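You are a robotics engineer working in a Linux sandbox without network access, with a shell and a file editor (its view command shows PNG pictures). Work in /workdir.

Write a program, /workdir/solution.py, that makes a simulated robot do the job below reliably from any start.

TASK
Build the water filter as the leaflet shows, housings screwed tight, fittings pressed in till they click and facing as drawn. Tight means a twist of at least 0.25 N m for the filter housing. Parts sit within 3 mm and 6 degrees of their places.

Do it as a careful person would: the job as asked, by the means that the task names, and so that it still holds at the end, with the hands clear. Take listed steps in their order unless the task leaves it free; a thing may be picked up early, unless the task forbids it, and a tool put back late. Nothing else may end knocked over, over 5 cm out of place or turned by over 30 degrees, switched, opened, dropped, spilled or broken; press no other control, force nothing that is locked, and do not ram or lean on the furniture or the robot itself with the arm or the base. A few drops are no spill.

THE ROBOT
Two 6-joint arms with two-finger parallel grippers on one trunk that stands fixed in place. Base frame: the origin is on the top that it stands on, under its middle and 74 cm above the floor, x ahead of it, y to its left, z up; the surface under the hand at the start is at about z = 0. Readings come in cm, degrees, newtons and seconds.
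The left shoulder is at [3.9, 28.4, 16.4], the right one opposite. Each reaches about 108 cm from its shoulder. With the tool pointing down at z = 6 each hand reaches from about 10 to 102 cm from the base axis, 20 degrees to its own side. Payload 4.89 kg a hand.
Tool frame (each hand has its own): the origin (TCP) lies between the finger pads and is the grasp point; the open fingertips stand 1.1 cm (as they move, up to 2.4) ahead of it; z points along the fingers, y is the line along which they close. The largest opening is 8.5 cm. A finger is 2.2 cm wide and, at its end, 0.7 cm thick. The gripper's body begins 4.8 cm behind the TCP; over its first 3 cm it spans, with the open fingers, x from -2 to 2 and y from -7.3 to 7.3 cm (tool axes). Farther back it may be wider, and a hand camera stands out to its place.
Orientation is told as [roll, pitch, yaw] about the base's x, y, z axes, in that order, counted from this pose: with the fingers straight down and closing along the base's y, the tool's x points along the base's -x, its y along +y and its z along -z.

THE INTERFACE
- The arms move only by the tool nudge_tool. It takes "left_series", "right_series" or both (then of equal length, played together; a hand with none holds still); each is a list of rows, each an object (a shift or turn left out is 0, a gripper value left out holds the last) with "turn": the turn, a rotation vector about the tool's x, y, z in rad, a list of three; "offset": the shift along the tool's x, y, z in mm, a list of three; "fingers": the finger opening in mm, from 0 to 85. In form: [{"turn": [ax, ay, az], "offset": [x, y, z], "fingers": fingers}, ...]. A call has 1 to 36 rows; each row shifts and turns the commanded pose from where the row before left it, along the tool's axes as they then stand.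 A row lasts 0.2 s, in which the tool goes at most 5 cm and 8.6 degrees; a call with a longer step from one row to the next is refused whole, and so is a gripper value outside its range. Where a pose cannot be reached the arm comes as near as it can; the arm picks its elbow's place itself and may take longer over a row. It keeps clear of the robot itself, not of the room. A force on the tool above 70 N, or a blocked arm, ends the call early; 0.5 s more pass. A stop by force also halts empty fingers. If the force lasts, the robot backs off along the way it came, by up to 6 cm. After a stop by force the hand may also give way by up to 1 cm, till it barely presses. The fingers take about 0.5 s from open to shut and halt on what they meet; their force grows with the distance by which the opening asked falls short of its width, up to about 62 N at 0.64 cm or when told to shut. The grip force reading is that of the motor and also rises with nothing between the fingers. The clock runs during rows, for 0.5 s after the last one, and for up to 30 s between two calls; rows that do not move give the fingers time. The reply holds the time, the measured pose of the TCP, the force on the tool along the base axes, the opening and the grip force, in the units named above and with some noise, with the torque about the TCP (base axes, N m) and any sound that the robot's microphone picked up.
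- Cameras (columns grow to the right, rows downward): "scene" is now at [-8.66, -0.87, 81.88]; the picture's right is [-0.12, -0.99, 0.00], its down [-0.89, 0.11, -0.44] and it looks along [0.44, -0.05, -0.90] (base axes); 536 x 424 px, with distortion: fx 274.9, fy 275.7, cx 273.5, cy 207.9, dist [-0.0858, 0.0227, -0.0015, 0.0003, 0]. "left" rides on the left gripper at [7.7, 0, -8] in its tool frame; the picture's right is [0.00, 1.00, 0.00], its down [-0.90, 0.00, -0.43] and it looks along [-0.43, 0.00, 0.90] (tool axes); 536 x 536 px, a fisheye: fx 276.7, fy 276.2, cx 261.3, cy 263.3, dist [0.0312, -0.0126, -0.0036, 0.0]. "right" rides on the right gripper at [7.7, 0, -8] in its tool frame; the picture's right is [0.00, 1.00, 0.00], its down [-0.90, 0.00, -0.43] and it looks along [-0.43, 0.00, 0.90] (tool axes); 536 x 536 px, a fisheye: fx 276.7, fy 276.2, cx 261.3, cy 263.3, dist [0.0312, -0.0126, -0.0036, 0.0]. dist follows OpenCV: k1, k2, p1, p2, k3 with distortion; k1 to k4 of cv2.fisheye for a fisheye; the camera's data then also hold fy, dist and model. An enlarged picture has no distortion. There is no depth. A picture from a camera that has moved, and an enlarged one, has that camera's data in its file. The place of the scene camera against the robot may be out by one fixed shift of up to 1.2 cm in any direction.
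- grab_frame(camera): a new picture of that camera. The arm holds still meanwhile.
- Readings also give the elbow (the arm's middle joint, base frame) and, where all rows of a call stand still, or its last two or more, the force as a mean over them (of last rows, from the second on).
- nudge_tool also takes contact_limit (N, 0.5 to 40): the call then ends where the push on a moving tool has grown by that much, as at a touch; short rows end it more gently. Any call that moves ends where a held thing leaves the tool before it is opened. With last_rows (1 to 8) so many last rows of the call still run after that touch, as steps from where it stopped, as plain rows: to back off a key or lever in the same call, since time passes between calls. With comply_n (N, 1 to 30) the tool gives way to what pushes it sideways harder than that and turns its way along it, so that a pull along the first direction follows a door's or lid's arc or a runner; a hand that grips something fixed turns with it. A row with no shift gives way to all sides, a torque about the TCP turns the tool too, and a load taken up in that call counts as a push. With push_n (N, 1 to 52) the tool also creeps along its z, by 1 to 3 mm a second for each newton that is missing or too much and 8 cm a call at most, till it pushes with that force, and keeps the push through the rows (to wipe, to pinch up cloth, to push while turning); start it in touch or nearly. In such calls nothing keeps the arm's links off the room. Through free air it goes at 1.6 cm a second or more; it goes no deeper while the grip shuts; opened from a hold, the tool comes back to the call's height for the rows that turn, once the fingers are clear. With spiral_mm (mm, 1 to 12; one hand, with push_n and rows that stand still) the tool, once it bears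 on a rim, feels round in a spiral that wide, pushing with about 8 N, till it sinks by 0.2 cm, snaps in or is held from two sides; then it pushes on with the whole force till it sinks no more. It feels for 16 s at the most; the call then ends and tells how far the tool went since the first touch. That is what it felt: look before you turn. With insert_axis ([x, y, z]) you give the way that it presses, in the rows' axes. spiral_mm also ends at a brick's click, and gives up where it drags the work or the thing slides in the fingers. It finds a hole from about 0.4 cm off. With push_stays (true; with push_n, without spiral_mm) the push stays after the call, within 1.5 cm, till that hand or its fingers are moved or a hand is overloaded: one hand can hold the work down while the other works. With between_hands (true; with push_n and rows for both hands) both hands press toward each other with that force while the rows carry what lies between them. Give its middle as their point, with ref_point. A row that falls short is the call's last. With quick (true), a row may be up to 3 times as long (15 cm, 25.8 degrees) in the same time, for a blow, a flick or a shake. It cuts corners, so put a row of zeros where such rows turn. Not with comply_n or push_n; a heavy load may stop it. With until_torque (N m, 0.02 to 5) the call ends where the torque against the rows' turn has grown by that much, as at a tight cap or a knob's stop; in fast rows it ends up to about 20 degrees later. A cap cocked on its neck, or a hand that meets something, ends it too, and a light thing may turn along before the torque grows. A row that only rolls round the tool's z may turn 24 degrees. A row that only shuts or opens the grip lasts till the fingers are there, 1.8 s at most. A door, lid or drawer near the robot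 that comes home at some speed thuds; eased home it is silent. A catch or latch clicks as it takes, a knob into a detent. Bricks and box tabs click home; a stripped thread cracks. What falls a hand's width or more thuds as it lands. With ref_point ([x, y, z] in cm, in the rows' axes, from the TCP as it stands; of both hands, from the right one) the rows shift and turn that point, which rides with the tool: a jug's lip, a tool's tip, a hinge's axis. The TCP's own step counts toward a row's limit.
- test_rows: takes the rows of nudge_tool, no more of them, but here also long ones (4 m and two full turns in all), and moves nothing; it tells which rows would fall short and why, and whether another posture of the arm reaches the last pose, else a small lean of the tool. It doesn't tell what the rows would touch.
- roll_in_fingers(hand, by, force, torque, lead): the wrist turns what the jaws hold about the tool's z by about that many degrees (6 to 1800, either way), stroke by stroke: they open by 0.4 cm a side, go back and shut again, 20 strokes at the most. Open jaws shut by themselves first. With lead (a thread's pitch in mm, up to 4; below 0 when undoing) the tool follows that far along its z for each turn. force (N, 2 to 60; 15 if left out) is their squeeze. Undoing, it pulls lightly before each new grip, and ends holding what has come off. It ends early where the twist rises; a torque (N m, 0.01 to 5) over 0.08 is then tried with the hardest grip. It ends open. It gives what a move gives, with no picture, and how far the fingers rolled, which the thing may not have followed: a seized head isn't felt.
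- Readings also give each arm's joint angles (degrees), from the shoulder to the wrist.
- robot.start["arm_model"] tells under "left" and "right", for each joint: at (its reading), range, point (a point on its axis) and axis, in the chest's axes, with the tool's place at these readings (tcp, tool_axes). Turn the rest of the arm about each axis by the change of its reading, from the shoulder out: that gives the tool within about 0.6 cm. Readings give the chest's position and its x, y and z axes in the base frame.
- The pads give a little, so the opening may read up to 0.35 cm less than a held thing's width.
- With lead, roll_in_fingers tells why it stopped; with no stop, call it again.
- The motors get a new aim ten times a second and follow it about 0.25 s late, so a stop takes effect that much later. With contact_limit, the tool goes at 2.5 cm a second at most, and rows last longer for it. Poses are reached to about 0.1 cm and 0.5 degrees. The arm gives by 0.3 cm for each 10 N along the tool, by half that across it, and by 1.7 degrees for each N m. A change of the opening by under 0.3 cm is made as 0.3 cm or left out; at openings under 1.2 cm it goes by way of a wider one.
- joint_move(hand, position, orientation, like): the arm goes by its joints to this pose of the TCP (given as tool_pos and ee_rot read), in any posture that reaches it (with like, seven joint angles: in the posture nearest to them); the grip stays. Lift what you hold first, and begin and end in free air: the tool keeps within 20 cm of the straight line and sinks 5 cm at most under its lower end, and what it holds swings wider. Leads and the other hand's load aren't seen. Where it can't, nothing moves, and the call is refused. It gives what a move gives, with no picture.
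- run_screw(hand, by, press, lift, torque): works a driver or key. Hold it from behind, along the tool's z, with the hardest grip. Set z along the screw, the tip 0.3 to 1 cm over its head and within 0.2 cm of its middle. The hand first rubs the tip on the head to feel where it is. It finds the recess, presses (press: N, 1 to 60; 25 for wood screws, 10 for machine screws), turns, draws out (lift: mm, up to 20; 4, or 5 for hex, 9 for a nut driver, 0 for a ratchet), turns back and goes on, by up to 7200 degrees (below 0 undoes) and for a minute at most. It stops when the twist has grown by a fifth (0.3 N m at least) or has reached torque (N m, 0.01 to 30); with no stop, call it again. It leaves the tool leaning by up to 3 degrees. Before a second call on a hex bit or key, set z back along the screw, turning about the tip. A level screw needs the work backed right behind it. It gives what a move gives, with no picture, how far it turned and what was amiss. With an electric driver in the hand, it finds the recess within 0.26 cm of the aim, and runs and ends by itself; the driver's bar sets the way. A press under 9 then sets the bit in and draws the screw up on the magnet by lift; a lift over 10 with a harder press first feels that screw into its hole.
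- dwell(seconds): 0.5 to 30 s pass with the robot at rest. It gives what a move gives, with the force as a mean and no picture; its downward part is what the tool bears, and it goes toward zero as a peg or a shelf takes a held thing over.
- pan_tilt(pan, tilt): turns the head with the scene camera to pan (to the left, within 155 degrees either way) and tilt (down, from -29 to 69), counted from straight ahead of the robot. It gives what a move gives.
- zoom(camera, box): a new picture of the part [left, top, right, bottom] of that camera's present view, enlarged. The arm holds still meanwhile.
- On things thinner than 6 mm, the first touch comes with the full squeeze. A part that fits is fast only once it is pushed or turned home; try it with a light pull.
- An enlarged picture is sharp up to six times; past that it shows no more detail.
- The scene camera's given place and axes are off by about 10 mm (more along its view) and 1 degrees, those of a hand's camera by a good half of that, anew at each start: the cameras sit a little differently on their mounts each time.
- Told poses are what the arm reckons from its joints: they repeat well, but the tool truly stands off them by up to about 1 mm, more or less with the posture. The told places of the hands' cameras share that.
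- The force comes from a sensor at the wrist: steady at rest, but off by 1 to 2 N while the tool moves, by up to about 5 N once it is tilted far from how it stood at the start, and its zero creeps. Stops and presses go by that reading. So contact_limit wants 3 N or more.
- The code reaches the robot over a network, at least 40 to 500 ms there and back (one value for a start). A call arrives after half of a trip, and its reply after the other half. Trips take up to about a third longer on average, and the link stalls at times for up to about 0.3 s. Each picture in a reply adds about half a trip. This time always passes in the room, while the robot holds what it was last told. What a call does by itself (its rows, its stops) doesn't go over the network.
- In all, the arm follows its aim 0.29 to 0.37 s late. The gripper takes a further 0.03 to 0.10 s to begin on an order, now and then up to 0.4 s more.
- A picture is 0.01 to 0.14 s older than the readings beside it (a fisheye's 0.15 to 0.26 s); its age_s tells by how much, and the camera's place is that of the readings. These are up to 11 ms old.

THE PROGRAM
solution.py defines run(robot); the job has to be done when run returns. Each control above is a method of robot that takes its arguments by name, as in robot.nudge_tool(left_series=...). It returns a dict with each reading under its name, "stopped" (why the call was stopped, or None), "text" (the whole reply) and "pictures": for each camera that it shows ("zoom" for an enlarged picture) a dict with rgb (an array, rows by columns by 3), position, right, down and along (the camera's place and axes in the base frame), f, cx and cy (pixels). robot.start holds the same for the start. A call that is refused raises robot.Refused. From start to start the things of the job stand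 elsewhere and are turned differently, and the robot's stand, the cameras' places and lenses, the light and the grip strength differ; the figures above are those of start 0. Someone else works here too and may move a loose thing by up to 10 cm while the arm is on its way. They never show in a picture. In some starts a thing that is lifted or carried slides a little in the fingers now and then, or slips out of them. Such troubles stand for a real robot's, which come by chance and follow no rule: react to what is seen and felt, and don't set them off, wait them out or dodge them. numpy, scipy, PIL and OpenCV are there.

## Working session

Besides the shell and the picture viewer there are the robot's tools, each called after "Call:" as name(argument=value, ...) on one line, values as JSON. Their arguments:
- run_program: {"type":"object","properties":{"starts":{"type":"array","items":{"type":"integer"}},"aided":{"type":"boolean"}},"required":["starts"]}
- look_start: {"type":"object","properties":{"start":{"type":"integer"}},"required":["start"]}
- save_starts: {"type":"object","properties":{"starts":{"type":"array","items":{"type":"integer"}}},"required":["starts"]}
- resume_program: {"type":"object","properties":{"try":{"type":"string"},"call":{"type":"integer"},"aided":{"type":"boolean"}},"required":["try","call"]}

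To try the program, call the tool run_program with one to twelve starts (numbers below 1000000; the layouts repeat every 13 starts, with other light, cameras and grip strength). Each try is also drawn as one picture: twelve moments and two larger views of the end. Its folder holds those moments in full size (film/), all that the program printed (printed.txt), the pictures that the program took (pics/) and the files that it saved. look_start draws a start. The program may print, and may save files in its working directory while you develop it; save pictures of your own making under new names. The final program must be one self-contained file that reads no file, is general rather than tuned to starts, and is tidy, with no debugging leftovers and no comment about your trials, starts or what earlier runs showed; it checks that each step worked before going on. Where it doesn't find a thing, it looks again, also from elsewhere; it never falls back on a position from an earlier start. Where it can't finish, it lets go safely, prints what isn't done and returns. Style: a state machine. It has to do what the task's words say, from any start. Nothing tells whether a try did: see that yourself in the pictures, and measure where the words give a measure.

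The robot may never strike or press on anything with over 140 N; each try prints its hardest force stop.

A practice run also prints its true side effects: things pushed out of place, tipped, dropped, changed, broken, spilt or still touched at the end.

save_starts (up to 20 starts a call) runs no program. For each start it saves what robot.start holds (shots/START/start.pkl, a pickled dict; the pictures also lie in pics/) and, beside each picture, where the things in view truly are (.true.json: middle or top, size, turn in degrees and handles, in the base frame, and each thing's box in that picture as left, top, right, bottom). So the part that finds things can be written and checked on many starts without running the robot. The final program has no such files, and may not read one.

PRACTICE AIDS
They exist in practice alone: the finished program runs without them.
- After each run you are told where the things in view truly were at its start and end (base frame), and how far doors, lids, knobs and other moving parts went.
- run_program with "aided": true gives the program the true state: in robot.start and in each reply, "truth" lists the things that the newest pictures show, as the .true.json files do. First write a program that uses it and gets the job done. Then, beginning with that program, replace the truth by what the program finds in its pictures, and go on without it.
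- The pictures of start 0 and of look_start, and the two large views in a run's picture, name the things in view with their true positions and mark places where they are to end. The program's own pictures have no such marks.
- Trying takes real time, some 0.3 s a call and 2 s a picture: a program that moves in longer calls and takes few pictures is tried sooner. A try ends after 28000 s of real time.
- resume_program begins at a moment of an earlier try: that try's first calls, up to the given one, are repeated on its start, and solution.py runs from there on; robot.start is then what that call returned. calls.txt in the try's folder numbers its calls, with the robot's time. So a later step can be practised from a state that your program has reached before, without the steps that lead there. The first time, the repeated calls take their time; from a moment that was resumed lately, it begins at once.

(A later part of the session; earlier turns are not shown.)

```bash
cd /workdir && ls && wc -l src/*.py && cat build.sh
```

```text
__pycache__
build.sh
cache
cal11.pkl
cal12.npy
cal12.pkl
exp
f1.py
m7.py
m7b.py
m7c.py
m7d.py
m7e.py
m7f.py
m7g.py
m7h.py
m7i.py
meas1.py
meas2.py
mk.sh
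mont.py
ov.py
pics
pv.py
rect.py
runs
selfc.py
shots
solution.py
src
start0
sv.py
t1.py
t10.py
t11.py
t12.py
t13.py
t14.py
t2.py
t3.py
t4.py
t5.py
t6.py
t7.py
t8.py
t9.py
tt.py
v
    13 src/00_head.py
   249 src/10_geometry.py
    55 src/20_parts.py
   352 src/30_vision.py
   175 src/35_finding.py
   270 src/40_arm.py
   197 src/50_motion.py
   262 src/60_plan.py
   494 src/70_builder.py
  2067 total
#!/bin/bash
cd /workdir; cat src/*.py "$@" > solution.py; python3 -m py_compile solution.py
```

```bash
cd /workdir && cat src/00_head.py src/10_geometry.py src/20_parts.py
```

```text
"""Builds the water filter of the leaflet.

Lengths are in cm, angles in degrees, forces in N. A pose is a 4 x 4 matrix in the robot's base
frame. Every part has its own frame: z points up as it sits in the finished filter, and the origin
is at its foot.
"""
import contextlib
import itertools

import cv2
import numpy as np
from scipy.spatial.transform import Rotation

# ------------------------------------------------------------------------------------- geometry

X, Y, Z = np.eye(3)


def unit(v):
    v = np.asarray(v, float)
    return v / np.maximum(np.linalg.norm(v, axis=-1, keepdims=True), 1e-9)


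def turn(axis, degrees):
    return cv2.Rodrigues(unit(axis) * np.radians(degrees))[0]


def turn_vector(R):
    """The rotation vector of R, in degrees."""
    return np.degrees(Rotation.from_matrix(R).as_rotvec())


def angle(a, b):
    return np.degrees(np.arccos(np.clip(unit(a) @ unit(b), -1, 1)))


def angle_about(axis, a, b):
    """The turn about a unit axis that takes a to b."""
    return np.degrees(np.arctan2(np.cross(a, b) @ axis, a @ b - (a @ axis) * (b @ axis)))


def swing(a, b):
    """The smallest rotation that takes direction a to direction b."""
    axis = np.cross(a, b)
    return turn(axis if np.linalg.norm(axis) > 1e-9 else across(a), angle(a, b))


def across(a):
    return unit(np.cross(a, X if abs(unit(a)[0]) < 0.7 else Y))


def wrap(degrees):
    return (degrees + 180) % 360 - 180


def tilt(T):
    """How far a pose's z leans from straight up; also for a stack of poses."""
    return np.degrees(np.arccos(np.clip(T[..., 2, 2], -1, 1)))


def pose(position=(0, 0, 0), R=None):
    T = np.eye(4)
    T[:3, 3] = position
    if R is not None:
        T[:3, :3] = R
    return T


def flat_pose(x, y, yaw, z=0.0):
    return pose((x, y, z), turn(Z, yaw))


def inverse(T):
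    return pose(-T[:3, :3].T @ T[:3, 3], T[:3, :3].T)


def carry(T, points):
    return np.asarray(points, float) @ T[:3, :3].T + T[:3, 3]


def shifted(T, shift):
    return pose(T[:3, 3] + shift, T[:3, :3])


def pivoted(T, R, point):
    return pose(point + R @ (T[:3, 3] - point), R @ T[:3, :3])


def twisted(T, twist, point):
    """T shifted by twist[:3] and turned about the point by twist[3:] (radians)."""
    return shifted(pivoted(T, cv2.Rodrigues(np.array(twist[3:]))[0], point), twist[:3])


def raised(T, height):
    return shifted(T, Z * height)


def backed(T, distance):
    """T drawn back along its own z."""
    return shifted(T, -distance * T[:3, 2])


def ring(centre, axis, radius):
    return np.array([centre + radius * turn(axis, a) @ across(axis) for a in range(0, 360, 30)])


def tube(start, end, radius, end_radius=None, bore=0.0, edges=True):
    """A cylinder, cone or pipe. Without edges only its sides show as lines in a picture."""
    return np.r_[start, end, radius, radius if end_radius is None else end_radius, bore, edges]


def lathe(profile, at=(0, 0, 0), axis=Z, bore=0.0):
    """The tubes of a turned body, from its (height, radius) corners."""
    at, axis = np.array(at, float), np.array(axis, float)
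    return [tube(at + axis * z0, at + axis * z1, r0, r1, bore)
            for (z0, r0), (z1, r1) in zip(profile, profile[1:]) if z1 > z0]


def box(low, high):
    return np.r_[np.minimum(low, high), np.maximum(low, high)]


class Shape:
    """A rigid body made of tubes and boxes, with printed circles (centre, normal, radius) and lines."""

    def __init__(self, tubes=(), boxes=(), circles=(), lines=(), box_edges=False, step=0.25):
        tubes = np.reshape(tubes, (-1, 10))
        self.boxes = np.reshape(boxes, (-1, 6))
        self.start, self.axis = tubes[:, :3], unit(tubes[:, 3:6] - tubes[:, :3])
        self.length = np.linalg.norm(tubes[:, 3:6] - tubes[:, :3], axis=1)
        self.radii, self.bore, self.step = tubes[:, 6:8], tubes[:, 8], step
        self.circles, self.lines = list(circles), list(lines)
        for row, axis in zip(tubes[tubes[:, 9] > 0], self.axis[tubes[:, 9] > 0]):
            self.circles += [(centre, axis, r) for centre, outer in ((row[:3], row[6]), (row[3:6], row[7]))
                             for r in (outer, row[8]) if r > 0]
        if box_edges:
            for low_high in self.boxes:
                corners = np.array(list(itertools.product(*low_high.reshape(2, 3).T)))
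                self.lines += [(corners[i], corners[i | bit]) for i in range(8) for bit in (1, 2, 4)
                               if not i & bit]
        reach = self.radii.max(axis=1)[:, None] * np.sqrt(np.clip(1 - self.axis ** 2, 0, 1))
        hull = np.vstack([end + side * reach for end in (tubes[:, :3], tubes[:, 3:6]) for side in (-1, 1)]
                         + [self.boxes.reshape(-1, 3), np.reshape(self.lines, (-1, 3))])
        self.centre, self.extent = (hull.min(axis=0) + hull.max(axis=0)) / 2, np.ptp(hull, axis=0) / 2
        self.size = np.linalg.norm(self.extent)
        self._creases = self._skin = self._core = None

    def creases(self):
        """Points on the fixed lines of the shape, and the lines' directions there."""
        if self._creases is None:
            found = [np.zeros((0, 6))]
            for centre, axis, radius in self.circles:
                a = np.linspace(0, 2 * np.pi, max(14, int(6.3 * radius / self.step)), endpoint=False)[:, None]
                out = np.cos(a) * across(axis) + np.sin(a) * np.cross(axis, across(axis))
                found.append(np.c_[centre + radius * out, np.cross(axis, out)])
            for a, b in np.reshape(self.lines, (-1, 2, 3)):
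                n = max(2, int(np.linalg.norm(b - a) / self.step))
                found.append(np.c_[a + (np.arange(n)[:, None] + 0.5) / n * (b - a), np.tile(unit(b - a), (n, 1))])
            found = np.vstack(found)
            self._creases = found[np.sort(np.unique(found[:, :3].round(3) + 0.0, axis=0, return_index=True)[1])]
        return self._creases

    def contour(self, eye):
        """The points of all lines that may show from the eye, and the lines' directions."""
        found = [self.creases()]
        for start, axis, length, (r0, r1) in zip(self.start, self.axis, self.length, self.radii):
            sight = eye - start
            height, out = sight @ axis, sight - (sight @ axis) * axis
            cos = (r0 + (r1 - r0) * height / length) / max(np.linalg.norm(out), 1e-6)
            n = int(round(length / self.step))
            if abs(cos) < 0.98 and n:
                part = (np.arange(n)[:, None] + 0.5) / n
                for side in (-1, 1):
                    rim = cos * unit(out) + side * np.sqrt(1 - cos * cos) * np.cross(axis, unit(out))
                    line = axis * length + (r1 - r0) * rim
                    found.append(np.c_[start + r0 * rim + part * line, np.tile(unit(line), (n, 1))])
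        found = np.vstack(found)
        return found[:, :3], found[:, 3:]

    def first_hit(self, eye, points, slim=0.0):
        """Where the rays from the eye first meet the shape: 1 is at the point, inf is nowhere."""
        ray = points - eye
        hit = np.full(len(points), np.inf)
        if len(self.start):
            sight = eye - self.start
            height, climb = (sight * self.axis).sum(axis=1), ray @ self.axis.T
            climb = np.where(np.abs(climb) < 1e-9, 1e-9, climb)
            a = np.maximum((ray * ray).sum(axis=1)[:, None] - climb ** 2, 1e-9)
            middle = (climb * height - ray @ sight.T) / a
            miss = (sight * sight).sum(axis=1) - height ** 2 - a * middle ** 2
            outer = np.sqrt(np.maximum((self.radii.min(axis=1) - slim) ** 2 - miss, 0) / a)
            inner = np.sqrt(np.maximum(((self.bore + slim) * (self.bore > 0)) ** 2 - miss, 0) / a)
            t0, t1 = (slim - height) / climb, (self.length - slim - height) / climb
            enter = np.maximum(middle - outer, np.minimum(t0, t1))
            leave = np.minimum(middle + outer, np.maximum(t0, t1))
            enter = np.where(np.abs(enter - middle) < inner, middle + inner, enter)
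            hit = np.where((enter < leave) & (enter > 0), enter, np.inf).min(axis=1)
        if len(self.boxes):
            ray = np.where(np.abs(ray) < 1e-9, 1e-9, ray)[:, None]
            t0, t1 = (self.boxes[:, :3] + slim - eye) / ray, (self.boxes[:, 3:] - slim - eye) / ray
            enter, leave = np.minimum(t0, t1).max(axis=2), np.maximum(t0, t1).min(axis=2)
            hit = np.minimum(hit, np.where((enter < leave) & (enter > 0), enter, np.inf).min(axis=1))
        return hit

    def distance(self, points, filled=False):
        """The signed distance of points from the shape; filled takes its pipes as solid."""
        best = np.full(len(points), np.inf)
        if len(self.start):
            height = points @ self.axis.T - (self.start * self.axis).sum(axis=1)
            square = ((points * points).sum(axis=1)[:, None] - 2 * points @ self.start.T
                      + (self.start * self.start).sum(axis=1))
            off = np.sqrt(np.maximum(square - height ** 2, 0))
            radius = self.radii[:, 0] + np.diff(self.radii)[:, 0] * np.clip(height / self.length, 0, 1)
            side = np.maximum(off - radius, np.where((self.bore > 0) & (not filled), self.bore, -np.inf) - off)
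            end = np.abs(height - self.length / 2) - self.length / 2
            best = (np.hypot(np.maximum(side, 0), np.maximum(end, 0))
                    + np.minimum(np.maximum(side, end), 0)).min(axis=1)
        for low_high in self.boxes:
            out = np.maximum(low_high[:3] - points, points - low_high[3:])
            best = np.minimum(best, np.linalg.norm(np.maximum(out, 0), axis=1) + np.minimum(out.max(axis=1), 0))
        return best

    def skin(self):
        """Points spread over the outside of the tubes, as balls of no size."""
        if self._skin is None:
            found = []
            for start, axis, length, (r0, r1) in zip(self.start, self.axis, self.length, self.radii):
                a = np.linspace(0, 2 * np.pi, max(8, int(9 * max(r0, r1))), endpoint=False)[:, None]
                out = np.cos(a) * across(axis) + np.sin(a) * np.cross(axis, across(axis))
                found += [start + axis * length * part + (r0 + (r1 - r0) * part) * out
                          for part in np.linspace(0, 1, 2 + int(length / 1.2))]
            self._skin = np.pad(np.unique(np.vstack(found).round(3) + 0.0, axis=0), ((0, 0), (0, 1)))
        return self._skin

    def core(self):
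        """Two dozen points spread through the bulk of the shape."""
        if self._core is None:
            points = self.centre + self.extent * np.random.default_rng(0).uniform(-1, 1, (3000, 3))
            depth = -self.distance(points)
            self._core = points[depth > 0.4 * depth.max()][:24]
        return self._core


def gaps(balls, bodies, cap=4.0, table=True):
    """How far each ball (x, y, z, radius) keeps from the table and from the bodies (shape, pose)."""
    flat = balls.reshape(-1, 4)
    best = np.minimum(flat[:, 2] - flat[:, 3] if table else np.full(len(flat), cap), cap)
    for shape, T in bodies:
        local = carry(inverse(T), flat[:, :3])
        near = np.flatnonzero((np.abs(local - shape.centre) - shape.extent).max(axis=1) - flat[:, 3] < best)
        if len(near):
            best[near] = np.minimum(best[near], shape.distance(local[near]) - flat[near, 3])
    return best.reshape(balls.shape[:-1])


def posed(balls, poses):
    """The balls at each of the poses."""
    poses = np.asarray(poses)
    centres = balls[:, :3] @ poses[:, :3, :3].transpose(0, 2, 1) + poses[:, None, :3, 3]
    return np.concatenate([centres, np.broadcast_to(balls[:, 3:], centres.shape[:2] + (1,))], axis=2)


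# ---------------------------------------------------------------------------------------- parts

SLAB_TOP, BOSS_TOP, SOCKET_TOP, BOARD_TOP, RAIL_TOP = 3.2, 5.0, 4.6, 1.0, 1.8
STAGES = {'white': -8.5, 'black': 0.0, 'green': 8.5}
PORTS = {'elbow': (-14.3, -2.4), 'gauge': (-14.3, 2.4), 'knob': (14.3, -2.7), 'spout': (14.3, 2.0)}


def base_shape():
    tubes, circles = [], []
    for x in STAGES.values():
        tubes += lathe([(SLAB_TOP, 2.2), (BOSS_TOP, 2.2)], (x, 0, 0), bore=1.825)
        tubes += lathe([(SLAB_TOP, 0.625), (4.53, 0.625), (4.65, 0.505)], (x, 0, 0))
        circles.append((np.array([x, -3.7, 3.25]), Z, 0.714))
    for port, outer, bore in (('elbow', 1.0, 0.575), ('gauge', 0.85, 0.425), ('spout', 1.1, 0.675)):
        tubes += lathe([(SLAB_TOP, outer), (SOCKET_TOP - 0.08, outer)], PORTS[port] + (0,), bore=bore)
        tubes.append(tube(PORTS[port] + (SOCKET_TOP - 0.08,), PORTS[port] + (SOCKET_TOP,), outer))
    tubes += lathe([(SLAB_TOP, 0.9), (3.84, 0.9), (3.84, 0.4), (4.95, 0.4), (5.05, 0.3)], PORTS['knob'] + (0,))
    return Shape(tubes, [box((-17, -4.8, 0), (17, 4.8, SLAB_TOP))], circles)


def board_shape(holders, rail_middle, rail_gap, rail_length):
    x, y = rail_middle
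    rails = [box((x + side * rail_gap - 0.28, y - rail_length, BOARD_TOP),
                 (x + side * rail_gap + 0.28, y + rail_length, RAIL_TOP)) for side in (-1, 1)]
    return Shape([tube((x, y, BOARD_TOP), (x, y, top), r, bore=bore) for x, y, top, r, bore in holders],
                 [box((-12, -12, 0), (12, 12, BOARD_TOP))] + rails, box_edges=True, step=0.4)


def spout_shape():
    bend = np.radians(np.arange(0, 181, 20))
    way = [(0, 0, 4.6)] + [(3 - 3 * np.cos(a), 0, 13.55 + 3 * np.sin(a)) for a in bend] + [(6, 0, 12.1)]
    return Shape(lathe([(0, 0.55), (0.1, 0.65), (1.6, 0.65), (1.6, 1.0), (3.6, 1.0), (4.6, 0.5)])
                 + [tube(a, b, 0.5, edges=False) for a, b in zip(way, way[1:])], circles=[(np.array(way[-1]), Z, 0.5)])


BASE = base_shape()
BOARD = Shape(boxes=[box((-12, -12, 0), (12, 12, BOARD_TOP))], box_edges=True, step=0.5)
LEAFLET = Shape(boxes=[box((0, -21.25, 0), (0.3, 21.25, 30.1))], box_edges=True, step=0.6)
BOARDS = {'left': board_shape([(-0.2, y, 2.0, 1.0, 0.65) for y in (-7.8, 0, 7.8)], (-7.8, 0), 1.5, 11.1),
          'right': board_shape([(-7.8, 6, 2.6, 0.95, 0.575), (-7.8, 0, 2.6, 0.78, 0.425), (-0.5, 6.8, 3.6, 1.4, 1.05)],
                               (-7.8, -7.4), 0.95, 2.4)}
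GASKET = Shape(lathe([(0, 2.68), (0.5, 2.68)], bore=2.25), step=0.2)
CARTRIDGE = Shape(lathe([(0, 1.65), (8.5, 1.65)], bore=0.675), step=0.2)
PLUG = Shape(lathe([(0, 0.52), (0.1, 0.62), (0.8, 0.62), (0.8, 1.49), (1.1, 1.49), (1.1, 0.79), (2.3, 0.79)]), step=0.12)
HOUSING = Shape(lathe([(0, 2.63), (1.9, 2.63)], bore=2.25) + lathe([(1.9, 2.63), (9.5, 2.63), (10, 2.15)]))
ELBOW = Shape(lathe([(0, 0.47), (0.08, 0.55), (1.2, 0.55), (1.2, 1.0), (3.9, 1.0), (4.2, 0.7)])
              + [tube((0.7, 0, 3.03), (2.8, 0, 3.03), 0.79, edges=False), tube((2.8, 0, 3.03), (3.08, 0, 3.03), 0.6)],
              circles=[(np.array([2.8, 0, 3.03]), X, 0.79)], step=0.15)
GAUGE = Shape(lathe([(0, 0.38), (1.2, 0.38)]) + [tube((0, 0, 1.2), (0, 0, 2.4), 0.66, edges=False),
                                                 tube((-0.85, 0, 4.2), (0.85, 0, 4.2), 1.89)], step=0.15)
KNOB = Shape(lathe([(0, 1.22), (1.85, 1.22), (2.0, 1.1)]), circles=[(np.zeros(3), Z, 0.45)], step=0.13)
COLLAR = Shape(lathe([(0, 1.65), (0.95, 1.65)], bore=1.14), step=0.15)
SPOUT = spout_shape()
```

```bash
cd /workdir && cat src/30_vision.py
```

```text
# --------------------------------------------------------------------------------------- vision

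EDGE_STRENGTH, UNKNOWN, TRIES_PER_PLACE = 0.06, 0.3, 6
PAINTS = {  # from the logarithms of red / green, blue / green and green, against the camera's white
    'red': lambda r, b, g: (r - 0.38) / 0.15,
    'blue': lambda r, b, g: np.minimum(b - r - 0.3, b - 0.05) / 0.2,
    'green': lambda r, b, g: np.minimum(-r - 0.2, -b - 0.12) / 0.12,
    'black': lambda r, b, g: np.minimum((-g - 0.65) / 0.3, (0.3 - np.hypot(r - 0.03, b + 0.03)) / 0.1),
    'white': lambda r, b, g: np.minimum((g + 1.2) / 0.35, (0.33 - np.hypot(r - 0.03, b + 0.05)) / 0.1),
    'bluish': lambda r, b, g: (b - r - 0.02) / 0.15,
    'brass': lambda r, b, g: np.minimum(-b - 0.45, r + 0.05) / 0.15,
    'clear': lambda r, b, g: np.minimum((g + 1.2) / 0.3, np.minimum(b - r + 0.28, 0.55 - b + r) / 0.18),
    'metal': lambda r, b, g: np.minimum(0.4 - np.abs(r), 0.3 - b) / 0.12,
    'wood': lambda r, b, g: (r - b - 0.2) / 0.15,
    'any': lambda r, b, g: np.ones_like(g),
}


class Camera:
    """What has been learnt about one camera: how it sits off its told place, and its white."""

    def __init__(self, name, lens):
        self.name, self.lens = name, lens
        self.fix = np.eye(4)
        self.white = np.maximum(np.percentile(lens['rgb'].reshape(-1, 3), 85, axis=0), 20.0)

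    def box_around(self, told, point, width):
        """The part of the full picture that shows a ball of that width around the point."""
        lens = self.lens
        centre = carry(inverse(told @ self.fix), point)
        a = np.linspace(0, 2 * np.pi, 12, endpoint=False)[:, None]
        rim = centre + width / 2 * (np.cos(a) * across(centre) + np.sin(a) * np.cross(unit(centre), across(centre)))
        off = np.linalg.norm(rim[:, :2], axis=1)
        theta = np.minimum(np.arctan2(off, rim[:, 2]), 1.0)
        r = theta if lens['model'] == 'fisheye' else np.tan(theta)
        r = r * (1 + lens['dist'][0] * r ** 2 + lens['dist'][1] * r ** 4)
        pixels = unit(rim[:, :2]) * r[:, None] * (lens['f'], lens['fy']) + (lens['cx'], lens['cy'])
        middle, half = (pixels.min(axis=0) + pixels.max(axis=0)) / 2, max(np.ptp(pixels, axis=0).max() / 2, 45)
        limit = np.array(lens['rgb'].shape[1::-1])
        half = np.minimum(half, limit / 2)
        middle = np.clip(middle, half, limit - half)
        return [int(v) for v in np.r_[middle - half, middle + half]]


def told_pose(picture):
    axes = np.array([picture['right'], picture['down'], picture['along']]).T
    return pose(picture['position'], Rotation.from_matrix(axes).as_matrix())


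class View:
    """An enlarged picture, with the pieces of the robot (shape, pose) that may stand in it."""

    def __init__(self, camera, picture, robot_pieces=()):
        self.camera, self.robot_pieces = camera, list(robot_pieces)
        self.told, self.rgb = told_pose(picture), picture['rgb']
        self.f, self.middle = picture['f'], np.array([picture['cx'], picture['cy']])
        self.limit = np.array(self.rgb.shape[1::-1]) - 1
        self.tones = cv2.GaussianBlur(np.log(self.rgb.astype(np.float32) + 16), (0, 0), 0.9)
        self.cache = {}

    @property
    def T(self):
        return self.told @ self.camera.fix

    @property
    def eye(self):
        return self.T[:3, 3]

    def project(self, points):
        local = carry(inverse(self.T), points)
        return local[..., :2] / np.maximum(local[..., 2:], 0.1) * self.f + self.middle

    def on_plane(self, pixels, height):
        """The points at that height which show at the pixels."""
        flat = (np.asarray(pixels, float) - self.middle) / self.f
        ray = np.concatenate([flat, np.ones(flat.shape[:-1] + (1,))], axis=-1) @ self.T[:3, :3].T
        return self.eye + ray * (height - self.eye[2]) / np.minimum(ray[..., 2:], -1e-3)

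    def inside(self, pixels, border=3):
        return ((pixels > border) & (pixels < self.limit - border)).all(axis=-1)

    def hidden(self, points, others=()):
        """Which points lie behind the robot or behind one of the other bodies (shape, pose)."""
        behind = np.zeros(len(points), bool)
        for shape, T in list(others) + self.robot_pieces:
            back = inverse(T)
            behind |= shape.first_hit(carry(back, self.eye), carry(back, points), -0.05) < 0.999
        return behind

    def edge_planes(self, blur):
        """For each of eight directions, how near each pixel is to a clear edge that runs that way."""
        key = round(2 * blur) / 2
        if key not in self.cache:
            gx, gy = (cv2.Sobel(self.tones, cv2.CV_32F, k, 1 - k) / 4 for k in (1, 0))
            xx, yy, xy = (np.sum(a * b, axis=2) for a, b in ((gx, gx), (gy, gy), (gx, gy)))
            way, strength = 0.5 * np.arctan2(2 * xy, xx - yy), np.sqrt(np.hypot(xx - yy, 2 * xy))
            pixels, step = self.pixels(), np.dstack([np.cos(way), np.sin(way)])
            ridge = (strength >= sample(strength, pixels + step)) & (strength >= sample(strength, pixels - step))
            clear = ridge * strength ** 2 / (strength ** 2 + (1.5 * EDGE_STRENGTH) ** 2)
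            planes, skip = [], 1 + int(key / 4)
            for k in range(8):
                plane = (clear * np.exp(-(np.sin(way - k * np.pi / 8) / 0.4) ** 4)).astype(np.float32)
                plane = cv2.dilate(plane, np.ones((skip, skip)))[skip // 2::skip, skip // 2::skip]
                for axis in (0, 1):
                    plane = np.max([np.roll(plane, d, axis) * np.float32(np.exp(-0.5 * (d * skip / key) ** 2))
                                    for d in range(-int(2 * key / skip), int(2 * key / skip) + 1)], axis=0)
                planes.append(self.masked(cv2.resize(plane, clear.shape[::-1])))
            self.cache[key] = np.array(planes)
        return self.cache[key]

    def paint_plane(self, paint):
        """How well each pixel fits a paint."""
        if paint not in self.cache:
            red, green, blue = np.moveaxis(self.tones - np.log(self.camera.white + 16), 2, 0)
            fits = np.clip(PAINTS[paint](red - green, blue - green, green), 0, 1)
            self.cache[paint] = self.masked(fits.astype(np.float32))
        return self.cache[paint]

    def pixels(self):
        return np.dstack(np.meshgrid(*(np.arange(n + 1, dtype=np.float32) for n in self.limit)))

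    def masked(self, plane):
        """The plane with a frame round it; the frame and whatever the robot covers tell nothing."""
        if 'robot' not in self.cache:
            coarse = self.pixels()[4::8, 4::8]
            covered = self.hidden(self.on_plane(coarse, 0).reshape(-1, 3)).reshape(coarse.shape[:2])
            self.cache['robot'] = cv2.resize(np.uint8(covered), plane.shape[::-1]) > 0
        return np.pad(np.where(self.cache['robot'], np.float32(UNKNOWN), plane), 1, constant_values=UNKNOWN)

    def indices(self, places, offsets):
        """Where each offset from each place shows, as indices into a framed plane."""
        places = carry(inverse(self.T), places).astype(np.float32)[:, None]
        offsets = (offsets @ self.T[:3, :3]).astype(np.float32)
        scale = np.float32(self.f) / np.maximum(places[..., 2] + offsets[:, 2], np.float32(1))
        column, row = (np.clip((places[..., k] + offsets[:, k]) * scale + np.float32(self.middle[k] + 1.5),
                               0, int(self.limit[k]) + 2).astype(np.int32) for k in (0, 1))
        return row * int(self.limit[0] + 3) + column


def sample(image, pixels):
    pixels = np.asarray(pixels, np.float32)
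    return cv2.remap(image, pixels[..., 0], pixels[..., 1], cv2.INTER_LINEAR, borderMode=cv2.BORDER_REPLICATE)


class Outline:
    """The lines of a shape that show in a view, as points in the shape's frame.

    side is 1 or -1 where a line parts the shape from what lies behind it (the sign tells on which
    side the shape is), and 0 on inner lines."""

    def __init__(self, view, shape, T, others=()):
        self.view = view
        eye = carry(inverse(T), view.eye)
        points, along = shape.contour(eye)
        normal = np.cross(along, unit(points - eye))
        keep = (np.linalg.norm(normal, axis=1) > 0.15) & view.inside(view.project(carry(T, points)))
        keep[keep] = shape.first_hit(eye, points[keep], 0.025) > 1
        self.expected = max(keep.sum(), 1)
        keep[keep] = ~view.hidden(carry(T, points[keep]), others)
        self.points, self.along = points[keep], along[keep]
        nudge = 0.16 * unit(normal[keep])
        self.side = (np.isfinite(shape.first_hit(eye, self.points - nudge)).astype(int)
                     - np.isfinite(shape.first_hit(eye, self.points + nudge)))

    def match(self, T, reach, tint=None):
        """Looks across each line for the nearest clear edge, about `reach` far.

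        With a tint (weights of red, green and blue), an outer line only takes an edge at which the
        tint is higher on the shape's side. Returns the points, the directions in which they have
        to move, how far, and how clear the edge was."""
        view, points = self.view, carry(T, self.points)
        if not len(points):
            return points, points, np.zeros(0), np.zeros(0)
        normal = unit(np.cross(self.along @ T[:3, :3].T, points - view.eye))
        pixels = view.project(points)
        forward = unit(view.project(points + 0.01 * self.along @ T[:3, :3].T) - pixels)
        stride = (view.project(points + 0.01 * normal) - pixels) / 0.01
        sideways = forward[:, ::-1] * (1, -1)
        scale = (stride * sideways).sum(axis=1)
        sideways, scale = sideways * np.sign(scale)[:, None], np.abs(scale)
        spread = np.maximum(reach * scale, 1.2)[:, None]
        half = int(min(2.5 * spread.max(), 70)) + 3
        steps = np.arange(-half, half + 1.0)
        line = pixels[:, None] + sideways[:, None] * steps[:, None]
        tones = sum(sample(view.tones, line + shift * forward[:, None]) for shift in (-1.7, 0, 1.7)) / 3
        rise = tones[:, 2:] - tones[:, :-2]
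        strength = np.linalg.norm(rise, axis=2)
        peak = (strength[:, 1:-1] >= strength[:, 2:]) & (strength[:, 1:-1] > strength[:, :-2])
        clear = peak * strength[:, 1:-1] ** 2 / (strength[:, 1:-1] ** 2 + EDGE_STRENGTH ** 2)
        if tint is not None:
            agrees = -self.side[:, None] * (rise[:, 1:-1] @ unit(tint)) / (strength[:, 1:-1] + 1e-6)
            clear = clear * np.where(self.side[:, None] == 0, 1, np.clip(0.4 + 2.5 * agrees, 0.1, 1))
        rows = np.arange(len(points))
        best = (clear * np.exp(-0.5 * (steps[2:-2] / spread) ** 2)).argmax(axis=1)
        before, here, after = (strength[rows, best + k] for k in range(3))
        offset = steps[2:-2][best] + np.clip((after - before) / np.maximum(4 * here - 2 * (before + after), 1e-6), -1, 1)
        weight = clear[rows, best] * np.exp(-0.5 * (offset / (1.5 * spread[:, 0])) ** 2)
        return points, normal, offset / scale, weight


def robust_solve(lever, miss, weight, reach, stiffness, drift):
    """The step that best moves edge points by `miss`, against springs that hold the unknowns at home."""
    step = np.zeros(lever.shape[1])
    for width in (2.0, 1.0, 0.6):
        w = weight / (1 + ((miss - lever @ step) / (width * reach)) ** 2) / max(reach, 0.08) ** 2
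        step = np.linalg.solve(lever.T @ (w[:, None] * lever) + np.diag(stiffness),
                               lever.T @ (w * miss) - stiffness * drift)
    return step


def fit(shape, T, views, reaches, slack, others=(), tint=None, axes=None):
    """Moves a shape until its lines lie on the edges of the views.

    slack tells how far it may be off: three shifts and three turns, along the given axes."""
    axes = np.eye(3) if axes is None else axes
    stiffness = 4 / (np.array(slack, float) * np.repeat([1, np.pi / 180], 3) + 1e-6) ** 2
    drift = np.zeros(6)
    for reach in reaches:
        outlines = [Outline(view, shape, T, others) for view in views]
        for _ in range(2):
            points, normal, miss, weight = map(np.concatenate, zip(*(o.match(T, reach, tint) for o in outlines)))
            centre = carry(T, shape.centre)
            lever = np.c_[normal @ axes, np.cross(points - centre, normal) @ axes]
            step = robust_solve(lever, miss, weight, reach, stiffness, drift)
            drift += step
            T = twisted(T, np.r_[axes @ step[:3], axes @ step[3:]], centre)
    return T


def agreement(shape, T, views, others=(), tint=None, reach=0.05):
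    """The share of a shape's visible lines that lie on edges, and the share that is visible."""
    outlines = [Outline(view, shape, T, others) for view in views]
    weight = np.concatenate([o.match(T, reach, tint)[3] for o in outlines])
    worth = np.concatenate([np.where(o.side == 0, 0.5, 1) for o in outlines])
    return weight @ worth / (worth.sum() + 5), len(weight) / sum(o.expected for o in outlines)


def painted(shape, T, views, paint, others=(), points=None):
    """The share of a shape's visible bulk, or of the given points on its outside, that has the paint."""
    found = []
    for view in views:
        seen = carry(T, shape.core() if points is None else points[shape.first_hit(carry(inverse(T), view.eye), points, 0.05) > 1])
        seen = seen[view.inside(view.project(seen)) & ~view.hidden(seen, others)]
        found.append(view.paint_plane(paint).ravel()[view.indices(seen, np.zeros((1, 3)))].ravel())
    found = np.concatenate(found)
    return (found.sum() + 0.8) / (len(found) + 2)


def search(shape, paint, attitudes, places, views, tolerance, count):
    """The poses, among all attitudes at all places, at which the views look most like the shape."""
    edges, paints = np.zeros((2, len(attitudes), len(places)), np.float32)
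    side = 0.4 * np.linalg.norm(views[0].eye - places.mean(axis=0))
    block = np.unique((places[:, :2] - places[:, :2].min(axis=0)) // side, axis=0, return_inverse=True)[1].ravel()
    for view in views:
        planes = view.edge_planes(max(tolerance * view.f / np.linalg.norm(view.eye - places.mean(axis=0)), 1.5))
        for chosen in (np.flatnonzero(block == k) for k in range(block.max() + 1)):
            middle = places[chosen].mean(axis=0)
            for k, A in enumerate(attitudes):
                eye = carry(inverse(A), view.eye - middle)
                points, along = shape.contour(eye)
                some = np.unique(np.linspace(0, len(points) - 1, 110).astype(int))
                some = some[shape.first_hit(eye, points[some], 0.025) > 1]
                points, along = carry(A, points[some]), along[some] @ A[:3, :3].T
                run = view.project(middle + points + 0.1 * along) - view.project(middle + points)
                way = np.round(np.arctan2(run[:, 0], -run[:, 1]) * 8 / np.pi).astype(np.int32) % 8
                edges[k, chosen] += planes.ravel()[view.indices(places[chosen], points) + way * planes[0].size].mean(axis=1)
                if paint != 'any':
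                    paints[k, chosen] += view.paint_plane(paint).ravel()[
                        view.indices(places[chosen], carry(A, shape.core()))].mean(axis=1)
    scores, found, tried = edges * (0.3 * len(views) + paints), [], np.zeros(len(places), int)
    probes = np.array([carry(A, shape.centre + np.vstack([np.diag(shape.extent), -np.diag(shape.extent)])) for A in attitudes])
    while len(found) < count and scores.max() > 0:
        k, best = np.unravel_index(scores.argmax(), scores.shape)
        found.append(shifted(attitudes[k], places[best]))
        apart = places - places[best]
        near = np.flatnonzero(np.abs(apart).max(axis=1) <= 4 * tolerance)
        scores[:, near] *= np.abs(probes[:, None] + apart[near, None] - probes[k]).max(axis=(2, 3)) > 4 * tolerance
        tried += np.linalg.norm(apart, axis=1) < 8 * tolerance
        scores[:, tried >= TRIES_PER_PLACE] = 0
    return found


def grid(low, high, step, height=0.0):
    x, y = np.meshgrid(*(np.arange(a, b + 1e-6, step) for a, b in zip(low, high)))
    return np.c_[x.ravel(), y.ravel(), np.full(x.size, height)]


def spot(shape, T, views, span, yaws, tolerance, paint='any', count=3):
    """Finds a flat-lying shape within `span` of T. Returns its agreement and its pose."""
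    attitudes = [pose(R=turn(Z, yaw) @ T[:3, :3]) for yaw in yaws]
    places = grid(T[:2, 3] - span, T[:2, 3] + span, 1.2 * tolerance, T[2, 3])
    slack = (2 * tolerance, 2 * tolerance, 0.01, 0.01, 0.01, 3)
    found = [fit(shape, T, views, tolerance * np.array([1, 0.5, 0.25]), slack)
             for T in search(shape, paint, attitudes, places, views, tolerance, count)]
    return max(((agreement(shape, T, views, reach=tolerance / 4)[0] * painted(shape, T, views, paint), T) for T in found),
               key=lambda pair: pair[0])


def facing(base, view):
    """The base's pose or that pose turned end for end, whichever has the black dot where it shows."""
    dots = carry(base, [(dx, side * 3.7 + dy, SLAB_TOP) for side in (-1, 1) for dx in (-0.2, 0.2) for dy in (-0.2, 0.2)])
    front, back = sample(view.tones, view.project(dots)[None]).reshape(2, -1).mean(axis=1)
    return base if front < back else base @ flat_pose(0, 0, 180)


def adjust(camera, base, sights, reaches, anchors=None):
    """Moves the camera on its mount, and the base on the table, until the sights agree with the pictures.

    A sight is (view, shape, pose), with no pose for the base. With anchors (for each sight, where the
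    shape stands before the camera), these take the place of the pictures."""
    stiffness, drift = 4 / np.r_[4, 4, 0.2, [1.0] * 3, [0.02] * 3] ** 2, np.zeros(9)
    for reach in np.repeat(reaches, 2):
        levers, misses, weights = [], [], []
        for k, (view, shape, known) in enumerate(sights):
            T = base if known is None else known
            outline = Outline(view, shape, T)
            points, normal, miss, weight = outline.match(T, reach)
            if anchors:
                miss, weight = ((carry(view.T @ anchors[k], outline.points) - points) * normal).sum(axis=1), weight * 0 + 1
            on_base = np.c_[normal[:, :2], np.cross(points - base[:3, 3], normal)[:, 2]] * (known is None)
            levers.append(np.c_[on_base, -normal @ view.T[:3, :3], -np.cross(points - view.eye, normal) @ view.T[:3, :3]])
            misses.append(miss)
            weights.append(weight)
        step = robust_solve(np.vstack(levers), np.concatenate(misses), np.concatenate(weights), reach, stiffness, drift)
        drift += step
        base = twisted(base, np.r_[step[:2], 0, 0, 0, step[2]], base[:3, 3])
        camera.fix = camera.fix @ twisted(np.eye(4), step[3:], np.zeros(3))
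    return base


def calibrate(camera, base, views, pad_view, pads, tool):
    """Finds how a hand's camera sits on its mount, from views of the base and of the finger pads.

    Returns the base's pose, and how well the worse of the two then agrees with the pictures."""
    camera.fix = np.eye(4)
    base = facing(spot(BASE, base, views[:1], 4, range(-8, 9, 2), 0.3)[1], views[0])
    seen = [spot(BASE, base, [view], 3, range(-4, 5, 2), 0.3)[1] for view in views]
    anchors = [inverse(view.T) @ fit(BASE, T, [view], [0.15, 0.1], (1, 1, 1, 1, 1, 2)) for view, T in zip(views, seen)]
    sights = [(view, BASE, None) for view in views]
    base = adjust(camera, adjust(camera, seen[0], sights, [1, 0.3], anchors), sights, [0.15, 0.08])
    places = carry(tool, grid((-1, -1), (1, 1), 0.04))
    seen = [fit(pads, T, [pad_view], [0.05, 0.03], (0.2, 0.2, 0.5, 0.1, 0.1, 0.5), axes=tool[:3, :3])
            for T in search(pads, 'any', [pose(R=tool[:3, :3])], places, [pad_view], 0.04, 6)]
    seen = [base] * len(views) + [max(seen, key=lambda T: agreement(pads, T, [pad_view], reach=0.02)[0])]
    sights.append((pad_view, pads, tool))
    base = adjust(camera, base, sights, [0.2], [inverse(view.T) @ T for (view, _, _), T in zip(sights, seen)])
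    base = adjust(camera, base, sights, [0.08, 0.05, 0.04])
    top = carry(base, [(x, y, SLAB_TOP) for x in (-11.7, -4.25, 4.25, 11.7) for y in (-3.5, 0, 3.5)])
    camera.white = np.percentile(np.vstack([sample(view.rgb, view.project(top)[None])[0] for view in views]), 60, axis=0)
    return base, min(agreement(BASE, base, views)[0], agreement(pads, tool, [pad_view], reach=0.02)[0])
```

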